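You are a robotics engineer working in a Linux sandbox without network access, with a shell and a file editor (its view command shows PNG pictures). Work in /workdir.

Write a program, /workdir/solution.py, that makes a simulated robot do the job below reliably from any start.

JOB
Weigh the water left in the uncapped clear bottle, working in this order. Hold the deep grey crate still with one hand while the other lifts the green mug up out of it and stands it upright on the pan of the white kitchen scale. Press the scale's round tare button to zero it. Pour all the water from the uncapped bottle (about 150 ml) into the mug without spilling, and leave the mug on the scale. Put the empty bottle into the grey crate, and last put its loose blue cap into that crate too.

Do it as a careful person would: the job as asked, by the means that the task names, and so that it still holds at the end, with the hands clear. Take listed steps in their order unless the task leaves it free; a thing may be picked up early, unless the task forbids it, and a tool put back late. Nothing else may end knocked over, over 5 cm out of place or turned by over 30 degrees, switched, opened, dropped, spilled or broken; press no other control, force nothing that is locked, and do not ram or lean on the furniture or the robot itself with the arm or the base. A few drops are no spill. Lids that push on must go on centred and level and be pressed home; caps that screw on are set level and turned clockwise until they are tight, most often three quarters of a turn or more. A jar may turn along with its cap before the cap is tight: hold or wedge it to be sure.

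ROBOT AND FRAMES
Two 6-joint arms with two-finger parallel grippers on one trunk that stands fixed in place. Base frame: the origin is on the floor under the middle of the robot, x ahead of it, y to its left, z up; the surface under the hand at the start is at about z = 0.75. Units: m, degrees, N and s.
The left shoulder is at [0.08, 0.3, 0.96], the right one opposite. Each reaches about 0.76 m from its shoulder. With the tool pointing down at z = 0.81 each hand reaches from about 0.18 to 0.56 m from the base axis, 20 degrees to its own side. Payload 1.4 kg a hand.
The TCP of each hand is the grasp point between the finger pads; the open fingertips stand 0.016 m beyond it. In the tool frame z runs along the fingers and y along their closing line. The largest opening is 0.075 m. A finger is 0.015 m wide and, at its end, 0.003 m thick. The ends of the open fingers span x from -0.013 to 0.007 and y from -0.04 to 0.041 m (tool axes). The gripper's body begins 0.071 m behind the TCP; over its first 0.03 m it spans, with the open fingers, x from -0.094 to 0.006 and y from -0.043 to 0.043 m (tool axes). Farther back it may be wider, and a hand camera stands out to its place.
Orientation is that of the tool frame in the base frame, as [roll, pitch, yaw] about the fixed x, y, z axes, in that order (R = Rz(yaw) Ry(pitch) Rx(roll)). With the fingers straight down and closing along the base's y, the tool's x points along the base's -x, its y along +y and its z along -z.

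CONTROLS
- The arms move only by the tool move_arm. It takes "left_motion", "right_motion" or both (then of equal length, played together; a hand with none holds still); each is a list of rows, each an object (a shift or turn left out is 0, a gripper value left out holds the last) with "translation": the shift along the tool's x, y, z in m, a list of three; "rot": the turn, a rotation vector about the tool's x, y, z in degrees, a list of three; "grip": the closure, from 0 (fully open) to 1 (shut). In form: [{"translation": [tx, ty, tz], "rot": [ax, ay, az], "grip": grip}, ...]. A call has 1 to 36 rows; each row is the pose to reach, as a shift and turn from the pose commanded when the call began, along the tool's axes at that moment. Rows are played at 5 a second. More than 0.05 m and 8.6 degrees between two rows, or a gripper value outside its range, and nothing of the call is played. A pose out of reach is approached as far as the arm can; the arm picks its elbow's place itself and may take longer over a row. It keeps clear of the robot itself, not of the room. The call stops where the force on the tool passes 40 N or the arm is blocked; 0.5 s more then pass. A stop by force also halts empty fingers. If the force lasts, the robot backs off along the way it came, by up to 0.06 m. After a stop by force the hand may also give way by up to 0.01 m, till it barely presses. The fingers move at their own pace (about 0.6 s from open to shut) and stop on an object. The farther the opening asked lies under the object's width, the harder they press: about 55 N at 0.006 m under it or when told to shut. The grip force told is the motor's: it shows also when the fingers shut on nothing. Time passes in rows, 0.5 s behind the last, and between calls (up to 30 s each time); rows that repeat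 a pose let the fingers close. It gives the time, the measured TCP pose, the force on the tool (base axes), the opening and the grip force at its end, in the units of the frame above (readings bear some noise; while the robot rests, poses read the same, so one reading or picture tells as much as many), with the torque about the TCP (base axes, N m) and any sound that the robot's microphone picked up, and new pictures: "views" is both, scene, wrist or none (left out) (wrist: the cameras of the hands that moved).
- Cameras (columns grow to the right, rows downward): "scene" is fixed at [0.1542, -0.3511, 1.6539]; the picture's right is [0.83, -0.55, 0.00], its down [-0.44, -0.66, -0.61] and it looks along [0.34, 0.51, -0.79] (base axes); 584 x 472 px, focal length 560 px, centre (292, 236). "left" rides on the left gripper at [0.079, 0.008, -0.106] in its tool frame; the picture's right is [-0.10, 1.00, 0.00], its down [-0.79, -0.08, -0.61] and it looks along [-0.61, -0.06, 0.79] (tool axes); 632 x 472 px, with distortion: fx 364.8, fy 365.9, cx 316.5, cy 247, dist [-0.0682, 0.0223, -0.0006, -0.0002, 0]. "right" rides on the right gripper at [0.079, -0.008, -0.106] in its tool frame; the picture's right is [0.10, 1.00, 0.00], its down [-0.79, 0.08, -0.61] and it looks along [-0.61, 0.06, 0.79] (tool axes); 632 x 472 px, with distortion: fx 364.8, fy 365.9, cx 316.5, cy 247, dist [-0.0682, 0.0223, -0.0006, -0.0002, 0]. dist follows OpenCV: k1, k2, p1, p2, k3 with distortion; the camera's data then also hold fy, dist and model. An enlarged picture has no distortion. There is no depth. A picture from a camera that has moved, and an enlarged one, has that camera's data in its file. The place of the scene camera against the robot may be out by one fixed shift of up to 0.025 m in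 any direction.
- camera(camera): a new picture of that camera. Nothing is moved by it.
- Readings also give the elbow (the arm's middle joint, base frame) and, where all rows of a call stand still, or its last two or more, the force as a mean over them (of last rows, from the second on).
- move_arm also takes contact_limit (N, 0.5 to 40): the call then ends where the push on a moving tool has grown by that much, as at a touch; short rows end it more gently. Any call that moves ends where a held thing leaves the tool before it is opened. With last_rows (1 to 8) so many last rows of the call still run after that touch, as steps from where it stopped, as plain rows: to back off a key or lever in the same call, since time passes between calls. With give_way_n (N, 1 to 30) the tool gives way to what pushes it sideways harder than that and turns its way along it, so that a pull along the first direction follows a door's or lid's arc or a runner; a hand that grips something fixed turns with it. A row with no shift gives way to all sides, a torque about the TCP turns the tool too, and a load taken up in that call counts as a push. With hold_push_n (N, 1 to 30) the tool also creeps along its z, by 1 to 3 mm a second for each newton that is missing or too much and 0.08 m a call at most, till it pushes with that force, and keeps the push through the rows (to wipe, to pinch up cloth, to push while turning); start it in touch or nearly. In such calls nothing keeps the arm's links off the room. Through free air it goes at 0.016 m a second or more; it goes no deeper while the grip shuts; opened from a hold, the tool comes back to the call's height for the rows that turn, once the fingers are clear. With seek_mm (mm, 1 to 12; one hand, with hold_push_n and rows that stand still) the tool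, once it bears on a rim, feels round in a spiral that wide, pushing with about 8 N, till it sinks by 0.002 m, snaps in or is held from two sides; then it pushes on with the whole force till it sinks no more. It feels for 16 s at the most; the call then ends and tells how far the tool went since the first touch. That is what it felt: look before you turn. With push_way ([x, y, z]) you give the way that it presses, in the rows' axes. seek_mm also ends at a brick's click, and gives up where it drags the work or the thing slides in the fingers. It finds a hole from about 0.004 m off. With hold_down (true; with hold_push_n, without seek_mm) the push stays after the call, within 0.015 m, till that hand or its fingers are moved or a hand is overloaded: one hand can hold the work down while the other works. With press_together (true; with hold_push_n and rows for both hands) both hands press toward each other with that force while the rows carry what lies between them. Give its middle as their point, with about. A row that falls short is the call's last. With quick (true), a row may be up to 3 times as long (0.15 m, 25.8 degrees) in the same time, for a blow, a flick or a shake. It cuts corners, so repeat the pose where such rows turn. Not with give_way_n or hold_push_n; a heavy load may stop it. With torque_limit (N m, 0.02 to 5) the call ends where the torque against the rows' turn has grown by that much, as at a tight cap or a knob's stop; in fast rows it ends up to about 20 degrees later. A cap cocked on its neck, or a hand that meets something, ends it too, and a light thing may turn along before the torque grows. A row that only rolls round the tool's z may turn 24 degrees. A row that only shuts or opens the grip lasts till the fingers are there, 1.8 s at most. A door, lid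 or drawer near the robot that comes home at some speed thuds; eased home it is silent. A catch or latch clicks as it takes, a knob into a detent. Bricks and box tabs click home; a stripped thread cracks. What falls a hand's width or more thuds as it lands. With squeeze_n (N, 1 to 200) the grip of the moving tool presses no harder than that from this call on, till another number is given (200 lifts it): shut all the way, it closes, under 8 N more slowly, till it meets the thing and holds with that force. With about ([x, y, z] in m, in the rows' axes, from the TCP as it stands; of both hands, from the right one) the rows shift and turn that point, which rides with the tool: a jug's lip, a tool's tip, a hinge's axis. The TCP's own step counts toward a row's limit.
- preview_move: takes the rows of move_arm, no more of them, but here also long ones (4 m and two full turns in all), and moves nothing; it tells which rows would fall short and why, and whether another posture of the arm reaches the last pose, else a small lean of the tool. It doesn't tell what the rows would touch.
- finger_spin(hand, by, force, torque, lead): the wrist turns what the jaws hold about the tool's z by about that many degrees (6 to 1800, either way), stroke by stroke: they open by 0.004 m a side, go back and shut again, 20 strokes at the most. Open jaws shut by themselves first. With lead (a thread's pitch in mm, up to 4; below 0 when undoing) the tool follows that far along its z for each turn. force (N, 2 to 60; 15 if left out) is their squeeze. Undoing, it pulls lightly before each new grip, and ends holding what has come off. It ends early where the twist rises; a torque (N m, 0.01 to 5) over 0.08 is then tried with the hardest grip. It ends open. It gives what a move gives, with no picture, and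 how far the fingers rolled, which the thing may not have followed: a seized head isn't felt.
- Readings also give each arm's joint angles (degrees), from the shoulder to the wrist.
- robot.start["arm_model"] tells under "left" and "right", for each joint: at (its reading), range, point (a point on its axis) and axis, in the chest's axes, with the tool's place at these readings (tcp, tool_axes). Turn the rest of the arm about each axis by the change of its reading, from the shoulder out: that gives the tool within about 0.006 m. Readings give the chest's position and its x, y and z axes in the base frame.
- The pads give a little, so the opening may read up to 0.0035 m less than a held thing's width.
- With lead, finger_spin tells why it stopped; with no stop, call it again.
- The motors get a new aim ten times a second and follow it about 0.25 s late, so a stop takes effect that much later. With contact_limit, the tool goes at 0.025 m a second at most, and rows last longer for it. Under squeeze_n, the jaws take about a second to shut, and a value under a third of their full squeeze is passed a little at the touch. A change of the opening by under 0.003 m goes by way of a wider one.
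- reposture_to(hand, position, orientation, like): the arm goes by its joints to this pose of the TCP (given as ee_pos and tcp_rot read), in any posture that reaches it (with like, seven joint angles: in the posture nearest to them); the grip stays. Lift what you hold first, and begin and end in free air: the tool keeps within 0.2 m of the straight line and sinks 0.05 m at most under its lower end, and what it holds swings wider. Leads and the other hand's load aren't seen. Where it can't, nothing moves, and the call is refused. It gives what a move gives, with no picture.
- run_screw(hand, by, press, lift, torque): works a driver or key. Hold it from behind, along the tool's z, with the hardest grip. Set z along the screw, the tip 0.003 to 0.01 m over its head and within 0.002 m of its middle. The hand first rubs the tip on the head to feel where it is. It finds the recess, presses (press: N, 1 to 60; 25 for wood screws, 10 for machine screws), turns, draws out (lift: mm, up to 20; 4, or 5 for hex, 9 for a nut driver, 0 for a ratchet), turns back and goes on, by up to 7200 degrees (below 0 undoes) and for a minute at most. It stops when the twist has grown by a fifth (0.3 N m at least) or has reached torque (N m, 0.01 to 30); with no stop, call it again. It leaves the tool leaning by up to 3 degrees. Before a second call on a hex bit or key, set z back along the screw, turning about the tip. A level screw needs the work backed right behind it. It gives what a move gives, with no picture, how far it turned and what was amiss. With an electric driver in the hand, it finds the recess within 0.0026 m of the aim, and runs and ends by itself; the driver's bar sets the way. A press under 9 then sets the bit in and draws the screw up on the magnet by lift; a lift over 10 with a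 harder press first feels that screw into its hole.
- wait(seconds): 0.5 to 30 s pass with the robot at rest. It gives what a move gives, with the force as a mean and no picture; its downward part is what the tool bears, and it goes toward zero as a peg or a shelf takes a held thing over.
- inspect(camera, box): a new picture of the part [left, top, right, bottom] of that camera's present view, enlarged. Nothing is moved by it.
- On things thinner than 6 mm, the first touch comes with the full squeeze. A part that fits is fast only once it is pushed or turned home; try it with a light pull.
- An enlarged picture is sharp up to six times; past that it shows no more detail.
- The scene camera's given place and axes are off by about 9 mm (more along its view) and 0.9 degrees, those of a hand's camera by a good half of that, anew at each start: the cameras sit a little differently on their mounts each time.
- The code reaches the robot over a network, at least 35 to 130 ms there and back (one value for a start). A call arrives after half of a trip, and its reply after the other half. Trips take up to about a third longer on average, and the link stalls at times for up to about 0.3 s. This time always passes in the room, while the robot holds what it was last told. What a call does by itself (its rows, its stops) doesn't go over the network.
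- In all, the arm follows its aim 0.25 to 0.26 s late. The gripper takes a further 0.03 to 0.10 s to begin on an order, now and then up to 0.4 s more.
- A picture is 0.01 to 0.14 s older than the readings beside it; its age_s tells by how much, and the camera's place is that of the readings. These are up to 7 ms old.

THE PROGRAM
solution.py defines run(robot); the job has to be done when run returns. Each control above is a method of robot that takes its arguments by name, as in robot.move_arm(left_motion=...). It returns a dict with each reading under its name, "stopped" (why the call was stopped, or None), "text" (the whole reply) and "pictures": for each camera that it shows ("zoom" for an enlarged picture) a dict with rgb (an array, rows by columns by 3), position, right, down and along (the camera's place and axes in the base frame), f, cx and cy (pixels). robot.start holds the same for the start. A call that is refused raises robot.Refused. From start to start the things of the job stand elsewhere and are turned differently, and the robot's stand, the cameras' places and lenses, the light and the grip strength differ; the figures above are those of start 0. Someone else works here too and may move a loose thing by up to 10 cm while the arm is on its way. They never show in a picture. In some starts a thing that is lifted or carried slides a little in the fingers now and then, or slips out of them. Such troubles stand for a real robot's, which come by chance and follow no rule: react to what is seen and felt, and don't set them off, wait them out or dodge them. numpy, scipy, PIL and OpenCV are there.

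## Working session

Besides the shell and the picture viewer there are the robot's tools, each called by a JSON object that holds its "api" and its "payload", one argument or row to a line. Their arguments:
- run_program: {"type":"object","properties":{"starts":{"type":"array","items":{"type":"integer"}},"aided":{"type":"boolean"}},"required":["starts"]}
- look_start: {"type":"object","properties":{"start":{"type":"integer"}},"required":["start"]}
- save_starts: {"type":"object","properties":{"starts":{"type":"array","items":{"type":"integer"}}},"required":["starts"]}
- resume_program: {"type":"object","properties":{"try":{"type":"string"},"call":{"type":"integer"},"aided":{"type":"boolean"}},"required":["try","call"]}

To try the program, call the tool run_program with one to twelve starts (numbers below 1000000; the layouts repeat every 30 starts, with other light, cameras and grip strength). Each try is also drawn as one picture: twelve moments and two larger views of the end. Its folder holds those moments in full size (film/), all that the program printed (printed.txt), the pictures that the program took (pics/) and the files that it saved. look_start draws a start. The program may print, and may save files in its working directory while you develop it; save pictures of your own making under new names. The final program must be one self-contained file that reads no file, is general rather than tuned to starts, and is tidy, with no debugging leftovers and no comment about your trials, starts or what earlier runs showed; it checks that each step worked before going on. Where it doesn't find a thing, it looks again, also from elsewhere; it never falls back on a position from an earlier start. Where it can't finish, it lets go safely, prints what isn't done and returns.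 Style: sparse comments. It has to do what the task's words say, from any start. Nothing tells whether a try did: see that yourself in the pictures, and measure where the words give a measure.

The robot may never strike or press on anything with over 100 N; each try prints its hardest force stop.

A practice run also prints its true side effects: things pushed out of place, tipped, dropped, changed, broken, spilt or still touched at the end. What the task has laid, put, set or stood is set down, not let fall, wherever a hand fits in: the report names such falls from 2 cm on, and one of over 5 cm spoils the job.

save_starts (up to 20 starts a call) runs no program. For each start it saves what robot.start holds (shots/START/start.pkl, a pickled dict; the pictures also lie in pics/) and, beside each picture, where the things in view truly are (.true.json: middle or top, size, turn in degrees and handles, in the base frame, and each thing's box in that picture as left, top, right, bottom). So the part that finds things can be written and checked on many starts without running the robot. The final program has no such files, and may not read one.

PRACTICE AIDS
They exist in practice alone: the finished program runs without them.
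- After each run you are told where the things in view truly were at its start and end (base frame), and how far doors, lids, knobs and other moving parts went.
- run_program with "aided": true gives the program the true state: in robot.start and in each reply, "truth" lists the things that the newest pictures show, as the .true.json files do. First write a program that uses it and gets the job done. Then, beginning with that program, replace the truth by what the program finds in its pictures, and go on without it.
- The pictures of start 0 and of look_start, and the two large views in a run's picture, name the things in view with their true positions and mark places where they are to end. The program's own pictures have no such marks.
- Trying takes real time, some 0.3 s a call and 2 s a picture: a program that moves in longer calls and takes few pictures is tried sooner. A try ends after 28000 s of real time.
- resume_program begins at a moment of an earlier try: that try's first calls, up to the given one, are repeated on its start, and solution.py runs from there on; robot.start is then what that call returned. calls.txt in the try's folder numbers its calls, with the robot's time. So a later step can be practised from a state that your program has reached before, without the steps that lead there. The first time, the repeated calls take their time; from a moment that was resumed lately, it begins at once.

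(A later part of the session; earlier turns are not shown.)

```bash
cd /workdir && ls && wc -l src/*.py && cat src/a_core.py src/b_view.py
```

```text
bak
dev
pics
runs
shots
solution.py
src
start0
  248 src/a_core.py
  142 src/b_view.py
  234 src/c_find.py
  156 src/d_space.py
   80 src/e_grips.py
   94 src/f_rig.py
  236 src/g_hands.py
  232 src/h_job.py
 1422 total
"""Weighs the water of a bottle in a mug on a kitchen scale, then clears the bottle and its cap into a crate.

Lengths are in m and angles in degrees. A pose is a pair (position, rotation matrix) in the base frame.
"""
from copy import copy
from dataclasses import dataclass
from itertools import combinations, product

import cv2
import numpy as np
from scipy.optimize import least_squares
from scipy.spatial.transform import Rotation

TABLE = 0.75
UP = np.array([0.0, 0.0, 1.0])
OPENING, EMPTY = 0.075, 0.002

CRATE_HALF, CRATE_HEIGHT, CRATE_FLOOR, CRATE_WALL = np.array([0.2, 0.15]), 0.17, 0.012, 0.013
HOLE_COUNT, HOLE_PITCH, HOLE_SIZE = (8, 5), np.array([0.042, 0.0477]), 0.0255
SCALE_HALF, SCALE_HEIGHT = np.array([0.11, 0.085]), 0.018
PAN = np.array([0.018, 0.0, SCALE_HEIGHT])
BUTTON, BUTTON_RADIUS = np.array([-0.086, -0.055, 0.021]), 0.009
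DISPLAY, DISPLAY_HALF = np.array([-0.086, -0.001, SCALE_HEIGHT]), np.array([0.012, 0.0295])
MUG_RADIUS, MUG_HEIGHT = 0.039, 0.095
BOTTLE_RADIUS, BOTTLE_HEIGHT, NECK_RADIUS = 0.032, 0.213, 0.014
LABEL_FOOT, LABEL_TOP, SHOULDER, NECK_FOOT, NECK_RING = 0.063, 0.112, 0.145, 0.19, 0.2
CAP_RADIUS, CAP_HEIGHT = 0.016, 0.013
WATER_GRAMS = 150
TIPS = (40, 60, 76, 87, 93, 99, 105, 111, 124)


class Failure(Exception):
    """A step did not work."""


# ---------------------------------------------------------------- geometry

def vec(*parts):
    return np.stack(np.broadcast_arrays(*parts), -1).astype(float)


def norm(v):
    return np.linalg.norm(v, axis=-1)


def unit(v):
    return v / np.maximum(norm(v), 1e-12)[..., None]


def cos(degrees):
    return np.cos(np.radians(degrees))


def sin(degrees):
    return np.sin(np.radians(degrees))


def bearing(v):
    return np.degrees(np.arctan2(v[..., 1], v[..., 0]))


def wrap(degrees):
    return (degrees + 180) % 360 - 180


def about(axis, degrees):
    k = "xyz".index(axis)
    i, j = (k + 1) % 3, (k + 2) % 3
    m = np.zeros(np.shape(degrees) + (3, 3))
    m[..., k, k] = 1
    m[..., i, i] = m[..., j, j] = cos(degrees)
    m[..., j, i] = sin(degrees)
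    m[..., i, j] = -m[..., j, i]
    return m


def turn(degrees):
    return Rotation.from_rotvec(degrees, degrees=True).as_matrix()


def turn_of(matrix):
    return Rotation.from_matrix(matrix).as_rotvec(degrees=True)


def apply(rot, v):
    return np.einsum("...ij,...j->...i", rot, v)


def transposed(rot):
    return np.swapaxes(rot, -1, -2)


def aim(heading, tilt, roll=0.0):
    """Tool axes with the fingers raised by tilt from straight down, toward heading."""
    return about("z", heading) @ about("y", 180.0 - np.asarray(tilt)) @ about("z", roll)


def grid(*ranges):
    return [g.ravel() for g in np.meshgrid(*ranges, indexing="ij")]


@dataclass
class Thing:
    """Where a thing is: the middle of its underside and its axes, in the base frame or in a hand's."""
    pos: np.ndarray
    rot: np.ndarray
    score: float = 0.0

    @property
    def yaw(self):
        return bearing(self.rot[:, 0])

    @property
    def lean(self):
        return np.degrees(np.arccos(np.clip(self.rot[2, 2], -1, 1)))

    def at(self, local):
        return self.pos + np.asarray(local) @ self.rot.T

    def local(self, points):
        return (points - self.pos) @ self.rot

    def seen_from(self, pos, rot):
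        return Thing(rot.T @ (self.pos - pos), rot.T @ self.rot, self.score)

    def carried_to(self, pos, rot):
        return Thing(pos + rot @ self.pos, rot @ self.rot, self.score)


# ---------------------------------------------------------------- arms

class Chain:
    """An arm's nominal kinematics; at zero angles the upper arm stands upright and the rest points ahead."""
    ZERO = np.array([0, 0, 0, 90, 0, 90, 0])
    JOINTS = [0, 1, 3, 4, 5, 6]

    def __init__(self, model, chest):
        rot, shift, points, axes = np.eye(3), np.zeros(3), [], []
        for point, axis, at, zero in zip(model["point"], model["axis"], model["at"], self.ZERO):
            points.append(rot @ point + shift)
            axes.append(rot @ axis)
            step = turn(np.array(axis) * (zero - at))
            shift, rot = shift + rot @ (point - step @ point), rot @ step
        tcp = rot @ model["tcp"] + shift
        self.base = vec(points[0][0], points[0][1], points[1][2]) + chest
        self.offset = points[1][0] - points[0][0]
        self.upper = points[3][2] - points[1][2]
        self.fore = (points[4] - points[3]) * [1, 0, 1]
        self.link = points[5][0] - points[4][0]
        self.wrist = vec(tcp[2] - points[4][2], 0, points[5][0] - tcp[0])
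        self.sign = np.sign([axes[0][2], 1, 1, 1, axes[5][2], axes[6][0]])
        self.low, self.high = np.sort([self.angles(ends) for ends in np.array(model["range"]).T], axis=0)

    def angles(self, readings):
        return (readings - self.ZERO)[self.JOINTS] * self.sign

    def forward(self, q):
        """The tool's pose, and the origin and axes of each link."""
        swing = about("z", q[..., 0])
        upper, fore, link = (swing @ about("y", q[..., 1:n].sum(-1)) for n in (2, 3, 4))
        shoulder = self.base + swing[..., 0] * self.offset
        elbow = shoulder + upper[..., 2] * self.upper
        hinge = elbow + fore @ self.fore
        rot = link @ about("z", q[..., 4]) @ about("x", q[..., 5]) @ about("y", 90.0)
        pos = hinge + link[..., 0] * self.link - rot @ self.wrist
        return pos, rot, ((shoulder, upper), (elbow, fore), (hinge, link))

    def inverse(self, pos, rot):
        wrist = pos + rot @ self.wrist - self.base
        swing = bearing(wrist)
        local = about("z", -swing) @ rot
        pitch = bearing(vec(local[..., 0, 2], -local[..., 2, 2]))
        hinge = vec(norm(wrist[..., :2]) - self.offset - self.link * cos(pitch), wrist[..., 2] + self.link * sin(pitch))
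        upper, fore, span = self.upper, norm(self.fore), norm(hinge)
        at_shoulder, at_elbow = np.degrees(np.arccos(np.clip(
            [(upper ** 2 + span ** 2 - fore ** 2) / (2 * upper * span),
             (upper ** 2 + fore ** 2 - span ** 2) / (2 * upper * fore)], -1, 1)))
        lift = 90 - bearing(hinge) - at_shoulder
        bend = 90 - at_elbow + bearing(self.fore[::2])
        side = np.degrees(np.arcsin(np.clip(local[..., 1, 2], -1, 1)))
        return vec(swing, lift, bend, pitch - lift - bend, side, bearing(vec(local[..., 1, 1], local[..., 1, 0])))

    def slack(self, q):
        """Degrees left to the nearest joint stop or to a nearly straight elbow."""
        straight = q[..., 2] + 80 - bearing(self.fore[::2])
        return np.minimum(np.minimum(q - self.low, self.high - q).min(-1), straight)


class Arm:
    """An arm's state and the errors between its motor angles and the true places of its hand and camera."""
    # Spread of the errors: joint zeros, camera turn, camera shift, base shift, base tilt.
    SPREAD = np.r_[1.0, 0.5, 0.5, 4.0, 2.5, 2.5, [0.3] * 3, [0.004] * 3, [0.02] * 3, 0.3, 0.6]
    BACKLASH = np.array([0.15, 0.02, 0.02, 0.02, 0.06, 0.02])
    SAG = np.array([[0, 0.28, 0, 0, 0, 0], [0, 0.18, 0.2, 0, 0, 0], [0, 0.05, 0.06, 0.29, 0, 0]])

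    def __init__(self, name, start):
        self.name = name
        self.side = 1 if name == "left" else -1
        self.chain = Chain(start["arm_model"][name], np.array(start["chest position"]))
        self.set_errors(np.zeros(len(self.SPREAD)))
        self.q, self.lag, self.lead, self.trim = None, np.zeros(6), np.zeros(6), np.zeros(6)
        self.read(start)
        self.home, self.command = self.q, self.q
        picture = start["pictures"][name]
        axes = Rotation.from_matrix(np.c_[picture["right"], picture["down"], picture["along"]]).as_matrix()
        self.mount = Thing(np.array(picture["position"]), axes).seen_from(*self.chain.forward(self.q)[:2])
        self.grip, self.load, self.berth = None, None, 0.012

    def set_errors(self, errors):
        self.zeros, self.camera_turn, self.camera_shift = errors[:6], turn(errors[6:9]), errors[9:12]
        self.base_shift, self.base_turn = errors[12:15], turn([errors[15], errors[16], 0])

    def read(self, reply):
        q = self.chain.angles(np.array(reply[self.name + "_joint angles"]))
        if self.q is not None:
            self.lag = np.clip(self.lag + q - self.q, -self.BACKLASH, self.BACKLASH)
        self.q = q
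        self.width = reply[self.name + "_gripper_width"]
        self.squeeze = reply[self.name + "_grasp_force"]

    def deviation(self, q):
        return self.zeros + vec(sin(q[..., 1]), cos(q[..., 1:3].sum(-1)), cos(q[..., 1:4].sum(-1))) @ self.SAG

    def frames(self, q):
        """The true frames of the tool and the three long links at motor angles q."""
        pos, rot, links = self.chain.forward(q + self.deviation(q))
        base = self.chain.base
        return [((p - base) @ self.base_turn.T + base + self.base_shift, self.base_turn @ r)
                for p, r in ((pos, rot), *links)]

    def pose(self, q=None):
        return self.frames(self.q - self.lag if q is None else q)[0]

    def solve(self, pos, rot):
        base = self.chain.base
        q = self.chain.inverse((pos - base - self.base_shift) @ self.base_turn + base, self.base_turn.T @ rot)
        return q - self.deviation(q - self.zeros)

    def but(self, **state):
        """A copy in another state, to plan with."""
        twin = copy(self)
        vars(twin).update(state)
        return twin

    @property
    def camera(self):
        return Thing(self.mount.pos + self.camera_shift, self.mount.rot @ self.camera_turn)


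# ---------------------------------------------------------------- pictures

def hand_parts(width):
    """Corners of the two fingers and the palm in the tool frame."""
    fingers = [[(x, side * (width / 2 + y), z) for x, y, z in (
        (0.006, 0, 0.016), (0.006, 0.003, 0.016), (-0.012, 0, 0.016), (-0.012, 0.003, 0.016),
        (0.007, 0, -0.062), (0.007, 0.032, -0.062), (-0.094, 0, -0.056), (-0.094, 0.032, -0.056))] for side in (-1, 1)]
    palm = list(product((0.006, -0.094), (-0.075, 0.075), (-0.058, -0.08)))
    return [np.array(part) for part in (*fingers, palm)]


class View:
    """A hand camera's picture with the arm's state at that moment."""

    def __init__(self, picture, arm):
        self.rgb, self.arm, self.q, self.width = picture["rgb"], arm, arm.q - arm.lag, arm.width
        self.focal = np.array([picture["f"], picture.get("fy", picture["f"])])
        self.centre = np.array([picture["cx"], picture["cy"]])
        self.dist = np.array(picture.get("dist", np.zeros(5)), float)
        self.place()

    def place(self):
        self.hand = self.arm.pose(self.q)
        self.camera = self.arm.camera.carried_to(*self.hand)
        self.layers = {}

    def pixels(self, local):
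        """Pixels of points given in the camera's frame; far outside the picture if they are not in front of it."""
        depth = np.maximum(local[..., 2], 1e-4)
        x, y = local[..., 0] / depth, local[..., 1] / depth
        k1, k2, p1, p2, fx, fy, cx, cy = np.r_[self.dist[:4], self.focal, self.centre].tolist()
        r2 = np.minimum(x * x + y * y, 2.0)
        gain = 1 + r2 * (k1 + k2 * r2) + 2 * np.clip(p1 * y + p2 * x, -0.01, 0.01)
        return np.stack([(x * gain + p2 * r2) * fx + cx, (y * gain + p1 * r2) * fy + cy], -1)

    def project(self, points):
        return self.pixels(self.camera.local(points))

    def rays(self, pixels):
        """Unit directions in the camera's frame."""
        flat = cv2.undistortPoints(((pixels - self.centre) / self.focal)[:, None], np.eye(3), self.dist)[:, 0]
        return unit(vec(flat[:, 0], flat[:, 1], 1))

    def free(self, margin=4):
        """Mask of the pixels that the camera's own hand does not hide."""
        hidden = np.zeros(self.rgb.shape[:2], np.uint8)
        for part in hand_parts(self.width):
            corners = np.clip(self.pixels(self.arm.camera.local(part)), -8000, 8000)
            cv2.fillConvexPoly(hidden, cv2.convexHull(corners.astype(np.int32)), 1)
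        return cv2.dilate(hidden, np.ones((2 * margin + 1,) * 2)) == 0

    def layer(self, name):
        """A logarithmic measure of brightness or colour per pixel, NaN where the hand is."""
        if not self.layers:
            colour = np.log(cv2.GaussianBlur(self.rgb.astype(np.float32), (0, 0), 0.6) + 14)
            colour[~self.free()] = np.nan
            r, g, b = np.moveaxis(colour, 2, 0)
            self.layers = {"light": (r + g + b) / 3, "green": g - np.maximum(r, b), "blue": b - np.maximum(r, g - 0.15),
                           "warm": r - b, "lime": g - b}
        return self.layers[name]

    def sample(self, name, local):
        """A layer's values at a two-dimensional array of points in the camera's frame."""
        pixels = np.float32(np.clip(self.pixels(local), -99, 9999))
        return cv2.remap(self.layer(name), pixels, None, cv2.INTER_LINEAR, borderValue=np.nan)


# ---------------------------------------------------------------- calibration

FINGERTIPS = np.array([[0.005, -0.0396, 0.016], [0.005, 0.0396, 0.016]])


def find_fingertips(views):
    """Pixels of the two open fingertips, which stay dark in all of one camera's pictures."""
    light = np.sort([view.rgb.max(2) for view in views], axis=0)[-2].astype(np.float32)
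    tips = []
    for guess in views[0].pixels(views[0].arm.camera.local(FINGERTIPS)).round():
        patch = cv2.resize(cv2.getRectSubPix(light, (121, 121), tuple(guess)), None, fx=4, fy=4)
        dark = patch < (np.percentile(patch[-40:], 8) + np.percentile(patch[:60], 30)) / 2
        _, labels, stats, _ = cv2.connectedComponentsWithStats(dark.astype(np.uint8))
        rows, columns = np.nonzero(labels == 1 + stats[1:, cv2.CC_STAT_AREA].argmax())
        top = rows < rows.min() + 12
        tips.append(guess + (vec(columns[top].mean(), rows[top].mean()) + 0.5) / 4 - 60.5)
    return np.array(tips)


def match_features(views):
    """For each feature seen in two pictures: their two indices and the two rays."""
    sift = cv2.SIFT_create(1200, contrastThreshold=0.02, enable_precise_upscale=True)
    features = []
    for view in views:
        keys, marks = sift.detectAndCompute(cv2.cvtColor(view.rgb, cv2.COLOR_RGB2GRAY), view.free(28).astype(np.uint8))
        if len(keys) < 10:
            raise Failure("a picture shows too little to calibrate the arms")
        features.append((view.rays(np.array([key.pt for key in keys])), np.sqrt(marks / marks.sum(1, keepdims=True))))
    matches = []
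    for a, b in combinations(range(len(views)), 2):
        unlike = 1 - features[a][1] @ features[b][1].T
        best = unlike.argmin(1)
        nearest, second = np.partition(unlike, 1, axis=1)[:, :2].T
        sure = np.nonzero((unlike.argmin(0)[best] == np.arange(len(best))) & (nearest < 0.55 * second))[0]
        matches += [(a, b, features[a][0][i], features[b][0][best[i]]) for i in sure]
    return [np.array(column) for column in zip(*matches)]


def calibrate(arms, views):
    """Fits both arms' errors so that matched rays meet and the fingertips are where they show."""
    first, second, first_rays, second_rays = match_features(views)
    own = [[i for i, view in enumerate(views) if view.arm is arm] for arm in arms]
    tips = [find_fingertips([views[i] for i in indices]) for indices in own]
    angles = np.array([view.q for view in views])

    def misfits(x, chosen):
        eyes, axes, priors = np.zeros((len(views), 3)), np.zeros((len(views), 3, 3)), [x]
        for arm, errors, indices, seen in zip(arms, x.reshape(2, -1), own, tips):
            arm.set_errors(errors * arm.SPREAD)
            pos, rot = arm.pose(angles[indices])
            eyes[indices], axes[indices] = pos + rot @ arm.camera.pos, rot @ arm.camera.rot
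            priors.append(np.arcsinh((views[indices[0]].pixels(arm.camera.local(FINGERTIPS)) - seen).ravel()) * 4)
            priors.append((arm.pose(arm.home)[0] - arm.chain.forward(arm.home)[0]) / 0.004)
        base = eyes[second[chosen]] - eyes[first[chosen]]
        a, b = apply(axes[first[chosen]], first_rays[chosen]), apply(axes[second[chosen]], second_rays[chosen])
        across_a, across_b, normal = np.cross(base, a), np.cross(base, b), np.cross(a, b)
        gap = views[0].focal[0] * (across_a * b).sum(1) / np.hypot(norm(across_a), norm(across_b))
        return gap, (across_b * normal).sum(1) / (norm(normal) ** 2 + 1e-12), np.concatenate(priors)

    def residuals(x, chosen, scale):
        gap, _, priors = misfits(x, chosen)
        return np.r_[0.5 * np.sign(gap) * np.sqrt(np.log1p((gap / scale) ** 2)), priors]

    x = np.zeros(2 * len(Arm.SPREAD))
    for gate, scale in ((50, 8), (15, 3), (4, 1), (1.5, 0.5)):
        gap, distance, _ = misfits(x, slice(None))
        chosen = (abs(gap) < gate) & (distance > 0.12) & (distance < 2)
        if chosen.sum() < 300:
            raise Failure("the pictures have too little in common to calibrate the arms")
        x = least_squares(residuals, x, args=(chosen, scale), max_nfev=20).x
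    misfits(x, chosen)
    for view in views:
        view.place()
    return x
```

```bash
cd /workdir && cat src/c_find.py
```

```text
# ---------------------------------------------------------------- finding things
# A model lists pairs of points on a thing, the first of which shows more of a layer than the second by about
# the given contrast; under a negative contrast they differ either way.
# Round things are given with x toward the camera; side is the angle from there to their outline.

def arc(radius, height, angles):
    return vec(radius * cos(angles), radius * sin(angles), height)


def rectangle(centre, half, count):
    """Points on the sides of a level rectangle and the outward directions there."""
    along, side = grid(np.linspace(-0.75, 0.75, count), np.arange(0, 360, 90))
    outward = arc(1, 0, side)
    return centre + (outward + arc(along, 0, side + 90)) * [*half, 0], outward


def across(points, direction, gap):
    return points + gap * direction, points - gap * direction


def flanks(radius, heights, side, gap):
    """Pairs just inside and just outside a round thing's outline."""
    angle, index = grid((-side, side), np.arange(len(heights)))
    radius = np.broadcast_to(radius, len(heights))[index]
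    return arc(radius - gap, heights[index], angle), arc(radius + gap, heights[index], angle)


NEAR, FAR, ROUND = np.linspace(-60, 60, 8), np.linspace(120, 240, 8), np.arange(0, 360, 30)


def crate_model(gap, side):
    holes = vec(*grid(*[(np.arange(n) - (n - 1) / 2) * pitch for n, pitch in zip(HOLE_COUNT, HOLE_PITCH)]), CRATE_FLOOR)
    inward = arc(1, 0, np.r_[0:40, 2:42] * 90)
    rim, outward = rectangle(UP * CRATE_HEIGHT, CRATE_HALF - CRATE_WALL / 2, 12)
    beyond, within = across(rim - UP * gap, outward, CRATE_WALL / 2 + gap)
    return [("warm", 0.1, *across(np.r_[holes, holes] - inward * HOLE_SIZE / 2, inward, gap)),
            ("light", 0.2, rim - outward * 0.003, within), ("warm", 0.1, beyond, rim)]


def scale_model(gap, side):
    return [("light", 0.2, *across(*rectangle(DISPLAY, DISPLAY_HALF, 4), gap)),
            ("light", 0.5, *across(BUTTON + arc(BUTTON_RADIUS, 0, ROUND), arc(1, 0, ROUND), min(gap, 0.005))),
            ("warm", 0.1, *across(*rectangle(UP * SCALE_HEIGHT, SCALE_HALF, 4), gap))]


def mug_model(gap, side):
    lip = MUG_RADIUS - 0.0022
    return [("green", 0.25, *flanks(MUG_RADIUS, np.linspace(0.012, 0.085, 8), side, gap)),
            ("green", 0.25, arc(MUG_RADIUS, MUG_HEIGHT - 0.002 - gap, NEAR), arc(MUG_RADIUS - gap, MUG_HEIGHT, NEAR)),
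            ("green", 0.25, arc(MUG_RADIUS, gap + 0.002, NEAR), arc(MUG_RADIUS + gap, 0, NEAR)),
            ("light", 0.3, arc(lip, MUG_HEIGHT, ROUND), arc(lip + 0.002 + gap, MUG_HEIGHT, ROUND)),
            ("light", 0.3, arc(lip, MUG_HEIGHT, ROUND), arc(lip - 0.002 - gap, MUG_HEIGHT, ROUND))]


def handle_model(gap, side):
    angle, flank = grid(np.linspace(-65, 65, 9), (-1, 1))
    bow = vec(MUG_RADIUS + 0.033 * cos(angle), 0, 0.052 + 0.03 * sin(angle))
    return [("green", 0.25, bow, bow + vec(0, flank * 0.014, 0)), ("green", 0.25, bow, bow + vec(0.014 * cos(angle), 0, 0))]


def bottle_model(gap, side):
    label, rest = np.linspace(LABEL_FOOT + 0.004, LABEL_TOP - 0.004, 8), np.r_[0.015, 0.03, 0.045, 0.125, 0.14]
    return [("light", 0.3, *flanks(BOTTLE_RADIUS, label, side, gap)[::-1]),
            ("light", 0.3, *flanks(BOTTLE_RADIUS, rest, side, gap)[::-1]),
            ("light", 0.3, *across(arc(BOTTLE_RADIUS, LABEL_FOOT, NEAR), -UP, gap)),
            ("light", 0.3, *across(arc(BOTTLE_RADIUS, LABEL_TOP, FAR), UP, gap)),
            ("light", 0.3, *flanks(NECK_RADIUS + 0.001, np.linspace(NECK_RING, BOTTLE_HEIGHT - 0.002, 3), side, gap)[::-1]),
            ("blue", 0.2, arc(NECK_RADIUS + 0.001, NECK_RING, NEAR), arc(NECK_RADIUS + 0.003 + gap, NECK_RING - gap, NEAR))]


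def neck_model(gap, side):
    radius, heights = NECK_RADIUS + 0.001, NECK_RING + np.array([-0.001, 0.0, 0.001])
    blue = arc(radius, NECK_RING, NEAR)
    return [("blue", 0.2, blue, blue + UP * (0.003 + gap)), ("blue", 0.2, blue, blue - UP * (0.002 + gap)),
            ("blue", 0.2, flanks(radius, heights, side, 0.001)[0], flanks(radius + 0.001, heights, side, gap)[1])]


def label_model(gap, side):
    band, line = arc(BOTTLE_RADIUS, LABEL_FOOT + 0.002, NEAR), arc(BOTTLE_RADIUS, LABEL_TOP, NEAR)
    outline = flanks(BOTTLE_RADIUS, np.linspace(LABEL_FOOT + 0.008, LABEL_TOP - 0.004, 6), side, gap)
    return [("blue", 0.3, band, band - UP * (0.002 + gap)), ("blue", 0.3, line, line + UP * (0.001 + gap)),
            ("warm", 0.3, line - UP * (0.001 + gap), line), ("light", 0.3, line - UP * (0.001 + gap), line),
            ("light", -0.2, *outline), ("lime", -0.2, *outline), *neck_model(gap, side)]


def cap_model(gap, side):
    top, wide = CAP_HEIGHT - 0.0015, np.linspace(100, 260, 12)
    return [("light", 0.5, *flanks(CAP_RADIUS, np.array([0.003, 0.008]), side, gap)[::-1]),
            ("light", 0.5, arc(CAP_RADIUS + gap, 0, NEAR), arc(CAP_RADIUS, gap, NEAR)),
            ("blue", 0.4, *across(arc(CAP_RADIUS - 0.0012, top, wide), -arc(1, 0, wide), gap)),
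            ("blue", 0.4, arc(0.006, top, NEAR), arc(CAP_RADIUS + 0.004 + gap, 0, NEAR))]


@dataclass
class Kind:
    """How a thing is sought: its radius if it is round, the search's step, the least score and the point to turn about."""
    model: callable
    radius: float
    step: float
    least: float
    pivot: np.ndarray
    yaws: tuple = (0,)


def likeness(model, radius, view, pos, rot, gap):
    """For a batch of poses, from -1 to 1: how well the view agrees with the model; hidden pairs count as 0."""
    side = 90
    if radius:
        eye = apply(transposed(rot), view.camera.pos - pos)
        rot = rot @ about("z", bearing(eye))
        side = np.degrees(np.arccos(min(radius / np.median(norm(eye[:, :2])), 0.9)))
    origin, axes = np.float32(view.camera.local(pos)), np.float32(view.camera.rot.T @ rot)
    agreement = []
    for layer, contrast, *pair in model(gap, side):
        more, less = (view.sample(layer, origin[:, None] + np.float32(points) @ transposed(axes)) for points in pair)
        step = np.tanh((more - less) / contrast)
        agreement.append(np.nan_to_num(step if contrast > 0 else 1.5 * abs(step) - 0.5))
    return np.hstack(agreement).mean(1)


def best_pose(kind, views, pos, rot, gap):
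    """The best of a batch of poses, scored by the view that agrees second best, and its index."""
    rot = np.broadcast_to(rot, (len(pos), 3, 3))
    scores = np.array([likeness(kind.model, kind.radius, view, pos, rot, gap) for view in views])
    best = scores.sum(0).argmax()
    return Thing(pos[best], rot[best], np.sort(scores[:, best])[-2:][0]), best


def refine(kind, views, thing, shifts, turns=()):
    """Pattern search along the given shifts and turns (rows of vectors), in ever finer steps."""
    moves = np.array(list(product((0, -1, 1), repeat=len(shifts) + len(turns))))
    for size in (1, 0.5, 0.25, 0.125):
        for _ in range(8):
            rot = turn(size * moves[:, len(shifts):] @ np.reshape(turns, (-1, 3))) @ thing.rot
            pos = thing.at(kind.pivot) + size * moves[:, :len(shifts)] @ shifts - rot @ kind.pivot
            thing, best = best_pose(kind, views, pos, rot, max(norm(shifts[0]) * size, 0.0015))
            if best == 0:
                break
    return thing


def search(kind, views, guess, reach, floor):
    """The best place for an upright thing within reach of a guess; floor gives the height of what it stands on."""
    x, y, yaw = grid(*[np.arange(-reach, reach, kind.step * 1.2)] * 2, kind.yaws)
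    rot = about("z", guess.yaw + yaw)
    pos = guess.pos + vec(x, y, 0) + kind.pivot - rot @ kind.pivot
    pos[:, 2] = floor(pos)
    found = [best_pose(kind, views, pos[i:i + 8000], rot[i:i + 8000], kind.step)[0] for i in range(0, len(pos), 8000)]
    thing = best_pose(kind, views, np.array([t.pos for t in found]), np.array([t.rot for t in found]), kind.step)[0]
    return refine(kind, views, thing, np.eye(3)[:2] * kind.step, [] if kind.radius else [UP * 2])


def nearby(kind, view, thing):
    """The best match close to where a thing should show, across the line of sight."""
    sight = unit(thing.at(kind.pivot) - view.camera.pos)
    sideways = unit(np.cross(sight, UP))
    shifts = np.array([sideways, np.cross(sight, sideways)]) * 0.002
    found = best_pose(kind, [view], thing.pos + vec(*grid(*[np.arange(-4, 5)] * 2)) @ shifts, thing.rot, 0.002)[0]
    return refine(kind, [view], found, shifts)


def handle_yaw(mug, views):
    rot = about("z", np.arange(0, 360, 4.0))
    pos = np.tile(mug.pos, (len(rot), 1))
    return rot[sum(likeness(handle_model, 0, view, pos, rot, 0) for view in views).argmax()]


def imprint(view, bottle):
    """A kind whose model is the pattern of edges that the view shows on the bottle's label."""
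    heights = np.arange(LABEL_FOOT - 0.002, LABEL_TOP + 0.003, 0.0005)
    height, angle = grid(heights, bearing(bottle.local(view.camera.pos)) + np.arange(-60, 60, 1.5))
    points, ways = arc(BOTTLE_RADIUS, height, angle), np.array([arc(1, 0, angle + 90), arc(0, 1, angle)])
    ahead, behind = (view.sample("light", view.camera.local(bottle.at(side))) for side in across(points, ways, 0.0007))
    slope = (np.nan_to_num(ahead - behind)[..., None] * ways).sum(0)
    strength = norm(slope).reshape(len(heights), -1)
    peaks = ((strength == cv2.dilate(strength, np.ones((5, 5)))) & (strength > 0.2)).ravel()
    if peaks.sum() < 20:
        raise Failure("the bottle's label does not show between the fingers")
    pairs = lambda gap, side: [("light", 0.2, *across(points[peaks], unit(slope[peaks]), gap / 2))]
    return Kind(pairs, 0, 0.002, 0.4, bottle.local(view.hand[0]))


def track(kind, view, bottle):
    """Where a held bottle is now; it can slide and turn in the plane between the fingers."""
    closing = view.hand[1][:, 1]
    slide, depth, angle = grid(np.arange(-0.044, 0.03, 0.002), np.arange(-0.009, 0.01, 0.003), np.arange(-39, 40, 3))
    rot = turn(angle[:, None] * closing) @ bottle.rot
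    pos = view.hand[0] + depth[:, None] * np.cross(closing, bottle.rot[:, 2]) - apply(rot, kind.pivot - vec(0, 0, slide))
    bottle = best_pose(kind, [view], pos, rot, 0.0024)[0]
    turns = [closing * 2, bottle.rot[:, 2] * 2, np.cross(closing, bottle.rot[:, 2])]
    return refine(kind, [view], bottle, view.hand[1].T * kind.step, turns)


KINDS = {"crate": Kind(crate_model, 0, 0.007, 0.25, np.zeros(3), range(-16, 17, 4)),
         "scale": Kind(scale_model, 0, 0.006, 0.35, DISPLAY, range(-30, 31, 15)),
         "mug": Kind(mug_model, MUG_RADIUS, 0.006, 0.33, UP * 0.07),
         "bottle": Kind(bottle_model, BOTTLE_RADIUS, 0.004, 0.35, UP * 0.1),
         "cap": Kind(cap_model, CAP_RADIUS, 0.006, 0.48, UP * 0.007)}
LABEL = Kind(label_model, BOTTLE_RADIUS, 0.004, 0.62, UP * 0.1)
NECK = Kind(neck_model, NECK_RADIUS, 0.004, 0.85, UP * NECK_RING)

DIGITS = np.array([[[mark == "#" for mark in part] for part in row.split()] for row in """\
.####. ..##.. .####. .####. ...##. .##### .####. ###### .####. .####.
##..## ####.. ##..## ##..## ..###. .#.... ##..## ....## ##..## ##..##
##..## ..##.. ....## ....## ..###. ##.... ##.... ...##. ##..## ##..##
##..## ..##.. ....## ...##. .#.##. #####. #####. ...##. .####. ##..##
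##..## ..##.. ...##. ..###. .#.##. ##..## ##..## ..##.. .####. ##..##
##..## ..##.. ..##.. ....## #..##. ....## ##..## ..##.. ##..## .#####
##..## ..##.. .##... ....## ###### ....## ##..## .##... ##..## ....##
##..## ..##.. ##.... ##..## ...##. ##..## ##..## .##... ##..## ##..##
.####. ###### ###### .####. ...##. .####. .####. .##... .####. .####.""".splitlines()]).swapaxes(0, 1).reshape(10, -1)


def grams_shown(view, scale):
    """The number on the scale's display, or None if it can't be read."""
    up, left = np.meshgrid(np.linspace(1, -1, 96), np.linspace(1, -1, 236), indexing="ij")
    light = view.sample("light", view.camera.local(scale.at(DISPLAY + vec(up, left, 0) * [*DISPLAY_HALF, 0])))
    if np.isnan(light).any():
        return None
    ink = cv2.morphologyEx(light, cv2.MORPH_BLACKHAT, np.ones((25, 25), np.uint8))
    dark = np.uint8(ink > 0.55 * cv2.dilate(ink, np.ones((61, 41), np.uint8)).clip(0.3))
    signs = sorted((x, y, w, h) for x, y, w, h, _ in cv2.connectedComponentsWithStats(dark)[2][1:] if h > 40 and w > 20)
    if len(signs) < 2 or signs[-1][1] < signs[-2][1] + 6 or abs(signs[0][0] + signs[-1][0] + signs[-1][2] - 236) > 24:
        return None
    number = 0
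    for x, y, w, h in signs[:-1]:
        sign = cv2.resize(np.float32(dark[y:y + h, x:x + w]), (6, 9), interpolation=cv2.INTER_AREA)
        agreement = np.corrcoef(sign.ravel(), DIGITS)[0, 1:]
        if agreement.max() < 0.6 or w > h:
            return None
        number = 10 * number + int(agreement.argmax())
    return number
```

```bash
cd /workdir && cat src/d_space.py src/e_grips.py src/f_rig.py
```

```text
# ---------------------------------------------------------------- free space

def solid(across, along):
    """Signed distance to a solid from the signed distances to its bounds in two perpendicular directions."""
    return np.hypot(np.maximum(across, 0), np.maximum(along, 0)) + np.minimum(np.maximum(across, along), 0)


def to_rectangle(p, half):
    return solid(abs(p[..., 0]) - half[0], abs(p[..., 1]) - half[1])


def inside(crate, points):
    return to_rectangle(crate.local(points), CRATE_HALF - CRATE_WALL) < 0


def to_crate(p):
    return solid(abs(to_rectangle(p, CRATE_HALF - CRATE_WALL / 2)) - CRATE_WALL / 2, p[..., 2] - CRATE_HEIGHT)


def to_scale(p):
    return solid(to_rectangle(p, SCALE_HALF), p[..., 2] - SCALE_HEIGHT)


def to_mug(p):
    handle = solid(to_rectangle(p - [0.04, 0, 0], (0.038, 0.008)), p[..., 2] - 0.088)
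    return np.minimum(solid(norm(p[..., :2]) - MUG_RADIUS, p[..., 2] - MUG_HEIGHT), handle)


def bottle_radius(height):
    return np.interp(height, (SHOULDER, NECK_FOOT), (BOTTLE_RADIUS, NECK_RADIUS))


def to_bottle(p):
    return solid(norm(p[..., :2]) - bottle_radius(p[..., 2] - 0.008), p[..., 2] - BOTTLE_HEIGHT)


def to_cap(p):
    return solid(norm(p[..., :2]) - CAP_RADIUS, p[..., 2] - CAP_HEIGHT)


def ring(radius, height, count):
    angles = np.arange(count) * 360 / count
    return vec(radius * cos(angles), radius * sin(angles), height)


def balls(centres, radius):
    return np.c_[centres, np.broadcast_to(radius, len(centres))]


DISTANCE = {"crate": to_crate, "scale": to_scale, "mug": to_mug, "bottle": to_bottle, "cap": to_cap}
LOAD_BALLS = {
    "mug": np.r_[balls(ring(0.03, 0.01, 6), 0.012), [(0, 0, 0.05, 0.041), (0.058, 0, 0.04, 0.022), (0.058, 0, 0.068, 0.022)]],
    "bottle": np.r_[balls(ring(0.023, 0.009, 6), 0.011), balls(vec(0, 0, (0.04, 0.075, 0.11, 0.14)), 0.034),
                    [(0, 0, 0.175, 0.022), (0, 0, 0.202, 0.017)]],
    "cap": balls(ring(0.01, 0.0065, 4), 0.0075)}
FINGER_BALLS = np.array([(0.003, 0.002, 0.013, 0.003), (-0.009, 0.002, 0.013, 0.003), (0, 0.005, -0.005, 0.007),
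                         (-0.026, 0.005, -0.005, 0.007), (-0.003, 0.01, -0.028, 0.011), (-0.046, 0.01, -0.028, 0.011),
                         (-0.008, 0.016, -0.053, 0.016), (-0.044, 0.016, -0.053, 0.016), (-0.079, 0.016, -0.055, 0.016)])
PALM_BALLS = balls(vec(*grid((-0.014, -0.074), (-0.026, 0.026)), -0.084), 0.023)
WRIST_BALLS = np.array([(-0.044, 0, -0.115, 0.034), (-0.044, 0, -0.166, 0.038), (0.022, 0, -0.125, 0.018),
                        (0.055, 0, -0.125, 0.016), (0.086, 0, -0.118, 0.025)])
LINK_BALLS = [balls(vec(0, 0, (0.07, 0.13, 0.19)), 0.045),
              balls(vec((0, 0.06, 0.11, 0.155, 0.2), 0, (0, 0.05, 0.06, 0.06, 0.06)), (0.05, 0.04, 0.036, 0.036, 0.036)),
              balls(vec((0, 0.03, 0.074), 0, (0, 0.04, 0.048)), (0.042, 0.03, 0.036))]


def arm_balls(arm, q):
    """Centres and radii of balls that cover an arm, its fingers and palm first, and what it carries."""
    finger = FINGER_BALLS + [0, arm.width / 2, 0, 0]
    hand = [finger, finger * [1, -1, 1, 1], PALM_BALLS, WRIST_BALLS]
    if arm.load:
        load = LOAD_BALLS[arm.grip.name]
        hand.append(balls(arm.load.at(load[:, :3]), load[:, 3]))
    parts = [np.concatenate(hand), *LINK_BALLS]
    centres = [pos[..., None, :] + part[:, :3] @ transposed(rot) for (pos, rot), part in zip(arm.frames(q), parts)]
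    return np.concatenate(centres, -2), np.concatenate(parts)[:, 3]


class Space:
    """What one arm has to keep clear of: the table, the robot, and the things that stand about."""

    def __init__(self, arm, other, things, touch=()):
        """Fingers and palm may touch what touch names. The other arm's angles may be a whole path."""
        self.arm, self.things, self.touch = arm, things, touch
        centres, radii = arm_balls(other, np.atleast_2d(other.q))
        self.other = centres.reshape(-1, 3), np.tile(radii, len(centres)) + arm.berth

    def distances(self, points):
        distances = {name: DISTANCE[name](thing.local(points)) for name, thing in self.things.items()}
        distances["floor"] = points[..., 2] - TABLE - CRATE_FLOOR * inside(self.things["crate"], points)
        distances["trunk"] = np.minimum(solid(points[..., 0] - 0.16, points[..., 2] - 0.89), norm(points[..., :2]) - 0.06)
        centres, radii = self.other
        apart = np.sqrt(abs((points ** 2).sum(-1)[..., None] - 2 * points @ centres.T + (centres ** 2).sum(1)))
        return {**distances, "arm": (apart - radii).min(-1)}

    def gaps(self, q):
        """The arm's least distance from each obstacle."""
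        centres, radii = arm_balls(self.arm, q)
        distances = self.distances(centres)
        for name in distances.keys() & self.touch:
            distances[name][..., :2 * len(FINGER_BALLS) + len(PALM_BALLS)] = 1
        return (np.array(list(distances.values())) - radii).min(-1)

    def clearance(self, q):
        return self.gaps(q).min(0)

    def in_sight(self, eyes, target, name):
        """For each eye, whether nothing but the named thing comes near its line to target."""
        distances = self.distances(np.linspace(eyes, target, 40))
        return np.min([d for key, d in distances.items() if key not in (name, "floor")], axis=(0, 1)) > 0.018

    def merit(self, places, rot):
        """For each candidate: 1 if its poses leave ample room to joints and things, down to -inf if too little."""
        q = self.arm.solve(np.array(places), rot)
        slack = self.arm.chain.slack(q).min(0)
        merit, able = np.full(len(slack), -np.inf), slack > 3
        gaps = self.gaps(q[:, able]).min(1)
        lack = np.maximum(1 - np.r_[gaps / 0.028, [slack[able] / 13]], 0)
        merit[able] = np.where(gaps.min(0) > 0.002, 1 - 2 * (lack ** 2).sum(0), -np.inf)
        return merit

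    def route(self, goal, margin=0.03):
        """A smooth path of motor angles from the present ones to goal."""
        arm, start = self.arm, self.arm.q
        s = np.linspace(0, 1, 33)[:, None]
        line, bends = start + s * (goal - start), np.hstack([3 * s * (1 - s) ** 2, 3 * s ** 2 * (1 - s)])
        ends = line[[0, -1]]
        end_room, end_slack = self.clearance(ends), min(5, arm.chain.slack(ends).min())
        end_places = arm.pose(ends)[0]

        def judge(paths):
            pos, rot = arm.pose(paths)
            wanted = np.minimum((end_room - 0.001 + 0.2 * norm(pos[..., None, :] - end_places)).min(-1), margin)
            lack = np.maximum(wanted - self.clearance(paths), 0) + np.maximum(end_slack - arm.chain.slack(paths), 0) / 200
            if arm.load:
                upright = (rot @ arm.load.rot[:, 2])[..., 2]
                lack += np.maximum(np.minimum(cos(25), upright[..., [0, -1]].min(-1, keepdims=True)) - upright, 0) / 10
            length = (norm(np.diff(paths, axis=-2)) / 200 + norm(np.diff(pos, axis=-2))).sum(-1)
            return lack.max(-1), length + 40 * lack.max(-1) + 4 * lack.sum(-1)

        if judge(line)[0] < 0.002:
            return line
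        rng = np.random.default_rng(0)
        for spread in (15, 25, 40):
            mean, deviation = np.zeros((2, 6)), np.full((2, 6), spread)
            for _ in range(12):
                tries = np.r_[mean + deviation * rng.normal(size=(90, 2, 6)), [mean]]
                lack, cost = judge(line + bends @ tries)
                best = cost.argsort()[:12]
                mean, deviation = tries[best].mean(0), 0.6 * tries[best].std(0) + 0.4 * deviation
            path = line + bends @ tries[best[0]]
            if lack[best[0]] < 0.01 and self.clearance(path).min() > min(0.008, end_room.min() - 0.002):
                return path
        raise Failure(f"the {arm.name} arm finds no free way")


# ---------------------------------------------------------------- grips
# Each function lists candidates: the TCP's offset from the thing, the tool's axes, and a cost.

def crate_rim(crate):
    """Along either wall at the near right corner, so far from it that the inner finger passes over the other wall."""
    spare, tilt, wall = grid((0, 0.01, 0.025), (60, 68, 73, 77, 80), (0, 1))
    corner = 0.02 + 0.011 * sin(tilt) / cos(tilt) + spare
    local = vec(corner * wall, corner * (1 - wall), CRATE_HEIGHT - 0.005) - [*(CRATE_HALF - CRATE_WALL / 2), 0]
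    return local @ crate.rot.T, aim(crate.yaw + 90 * (1 - wall), tilt), tilt / 100 + 0.1 * (spare == 0)


def mug_rim(mug):
    heading, tilt, side = grid(np.arange(-90, 61, 10), np.arange(25, 56, 5), (-90, 90))
    by_handle = np.maximum(70 - abs(wrap(heading + side - mug.yaw)), 0)
    return arc(MUG_RADIUS - 0.004, MUG_HEIGHT - 0.012, heading + side), aim(heading, tilt), by_handle / 30 + tilt / 500


def bottle_body(bottle):
    heading, tilt, height = grid(np.arange(-40, 111, 10), np.arange(60, 86, 5), (0.085, 0.095, 0.105, 0.12))
    return arc(0.002, height, heading), aim(heading, tilt), height * 12 - 1 + abs(tilt - 80) / 150


def bottle_neck(bottle):
    heading, tilt = grid(np.arange(-40, 111, 10), np.arange(30, 71, 5))
    return arc(-0.004, NECK_RING, heading), aim(heading, tilt), abs(tilt - 55) / 150


def fingertip(rot):
    """From the TCP to the lowest part of the shut fingers' end."""
    corners = vec(*grid((-0.009, 0.006), (-0.002, 0.002)), 0.016) @ transposed(rot)
    weights = np.exp(-corners[..., 2:] / 0.001)
    middle = (corners * weights).sum(-2) / weights.sum(-2)
    return vec(middle[..., 0], middle[..., 1], corners[..., 2].min(-1))


def cap_sides(cap):
    heading, tilt = grid(np.arange(-110, 111, 10), np.arange(0, 46, 5))
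    rot = aim(heading, tilt)
    return arc(-0.005, 0.002, heading) - fingertip(rot), rot, tilt / 100


def tare_button(scale):
    heading, tilt, roll = grid(np.arange(-110, 111, 10), np.arange(10, 61, 10), np.arange(-90, 91, 30))
    rot = aim(heading, tilt, roll)
    return scale.rot @ BUTTON - fingertip(rot), rot, tilt / 200 + abs(roll) / 600


def pouring(lip, heading, spin, tilts):
    """Poses of a bottle that is tipped toward heading with its lower lip over a point; the steeper, the lower."""
    rot = about("z", heading) @ about("y", tilts) @ about("z", spin)
    mouth = about("z", heading) @ about("y", tilts) @ [NECK_RADIUS, 0, BOTTLE_HEIGHT]
    height = np.interp(tilts, (40, 60, 72, 90, 130), (0.115, 0.065, 0.042, 0.026, 0.022))
    return lip + arc(-0.017, height, heading) - mouth, rot


@dataclass
class Grip:
    name: str
    candidates: callable
    close_up: Kind
    opening: float
    force: float = 0
    widths: tuple = ()
    touch: tuple = ()

    def back(self, rot):
        """The way out of the grip: off a rim mostly upward, otherwise back along the fingers."""
        if self.name in ("crate", "mug"):
            return UP * 0.06 - unit(rot[..., 2] * [1, 1, 0]) * (0.025 if self.name == "mug" else 0)
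        return rot[..., 2] * -0.075


CRATE_RIM = Grip("crate", crate_rim, KINDS["crate"], 0.046, 25, (0.003, 0.025), ("crate",))
MUG_RIM = Grip("mug", mug_rim, KINDS["mug"], 0.04, 40, (0.002, 0.02), ("mug",))
TARE = Grip("scale", tare_button, KINDS["scale"], 0.0, touch=("scale", "floor"))
BOTTLE_BODY = Grip("bottle", bottle_body, LABEL, OPENING, 45, (0.055, 0.068), ("bottle",))
BOTTLE_NECK = Grip("bottle", bottle_neck, NECK, 0.06, 25, (0.02, 0.04), ("bottle",))
CAP_SIDES = Grip("cap", cap_sides, KINDS["cap"], 0.056, 20, (0.024, 0.035), ("cap", "floor"))


# ---------------------------------------------------------------- moving

class Rig:
    """Moves the arms along paths of motor angles, making up for the friction and softness of the joints."""
    FRICTION = np.array([0.18, 0.45, 0.35, 0.3, 0.32, 0.25])

    def __init__(self, robot):
        self.robot = robot
        self.arms = self.left, self.right = Arm("left", robot.start), Arm("right", robot.start)

    def call(self, control, **options):
        self.reply = getattr(self.robot, control)(**options)
        for arm in self.arms:
            arm.read(self.reply)
        return self.reply

    def timed(self, paths, speed):
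        """The paths resampled to rows that start and end gently."""
        lengths = {}
        for arm, path in paths.items():
            pos, rot = arm.pose(path)
            steps = np.maximum(norm(np.diff(pos, axis=0)) / 0.022, norm(turn_of(transposed(rot[:-1]) @ rot[1:])) / 4.2)
            lengths[arm] = np.r_[0, np.cumsum(steps + 1e-9)]
        count = int(max(length[-1] for length in lengths.values()) / speed) + 2
        share = 0.5 - 0.5 * cos(180 * np.arange(1, count + 1) / count)
        return {arm: np.array([np.interp(share * lengths[arm][-1], lengths[arm], joint) for joint in path.T]).T
                for arm, path in paths.items()}

    def play(self, paths, speed=1.0, **options):
        """Follows the paths together and tells why the move was stopped, if it was."""
        commands = {}
        for arm, steps in self.timed(paths, speed).items():
            commands[arm] = []
            for before, q in zip([paths[arm][0], *steps], steps):
                arm.lead = np.clip(arm.lead + 4 * (q - before), -self.FRICTION, self.FRICTION)
                commands[arm].append(np.clip(q + arm.lead + arm.trim, arm.chain.low + 0.5, arm.chain.high - 0.5))
            commands[arm].append(commands[arm][-1])
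        for first in range(0, len(steps) + 1, 36):
            for arm, angles in commands.items():
                origin = Thing(*arm.chain.forward(arm.command)[:2])
                pos, rot, _ = arm.chain.forward(np.array(angles[first:first + 36]))
                options[arm.name + "_motion"] = [{"translation": shift.tolist(), "rot": spin.tolist()}
                                                 for shift, spin in zip(origin.local(pos), turn_of(origin.rot.T @ rot))]
                arm.command = angles[first:first + 36][-1]
            reply = self.call("move_arm", **options)
            stop = reply["stopped"] or next((reply[key] for key in reply if "out of reach" in key), None)
            if stop:
                for arm in paths:
                    arm.lead, arm.command = np.zeros(6), arm.q + arm.trim
                    arm.berth += 0.01 * ("other arm" in stop)
                return stop
        return None

    def follow(self, paths, speed=1.0):
        """Follows paths through free air."""
        stop = self.play(paths, speed)
        if stop:
            raise Failure(f"a move was stopped: {stop}")
        for arm, path in paths.items():
            arm.trim = np.clip(arm.trim + 0.3 * (path[-1] - arm.q), -3, 3)

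    def line(self, arm, pos, rot=None):
        start, axes = arm.pose(arm.q)
        s = np.linspace(0, 1, 13)[:, None]
        spin = np.zeros(3) if rot is None else turn_of(rot @ axes.T)
        path = arm.solve(start + s * (pos - start), turn(s * spin) @ axes)
        return path + (1 - s) * (arm.q - path[0])

    def settle(self, arm, pos, rot, within=0.0015):
        goal = arm.solve(pos, rot)
        for _ in range(4):
            now, axes = arm.pose(arm.q)
            if norm(now - pos) < within and norm(turn_of(axes.T @ rot)) < 1:
                return
            arm.trim = np.clip(arm.trim + 0.7 * (goal - arm.q), -3, 3)
            self.play({arm: np.array([arm.q, goal])})

    def fingers(self, arm, width, force=200):
        row = {"grip": float(np.clip(1 - width / OPENING, 0, 1))}
        self.call("move_arm", **{arm.name + "_motion": [row] * 3}, squeeze_n=force)

    def look(self, arm):
        return View(self.robot.camera(camera=arm.name)["pictures"][arm.name], arm)

    def zoom(self, arm, points):
        """An enlarged picture round the points, or None if they are out of the camera's view."""
        view = View(self.robot.start["pictures"][arm.name], arm)
        pixels = view.project(points)
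        low, high = pixels.min(0).astype(int), pixels.max(0).astype(int)
        if low.min() < 0 or (high >= view.rgb.shape[1::-1]).any():
            return None
        return View(self.robot.inspect(camera=arm.name, box=[*low.tolist(), *high.tolist()])["pictures"]["zoom"], arm)
```

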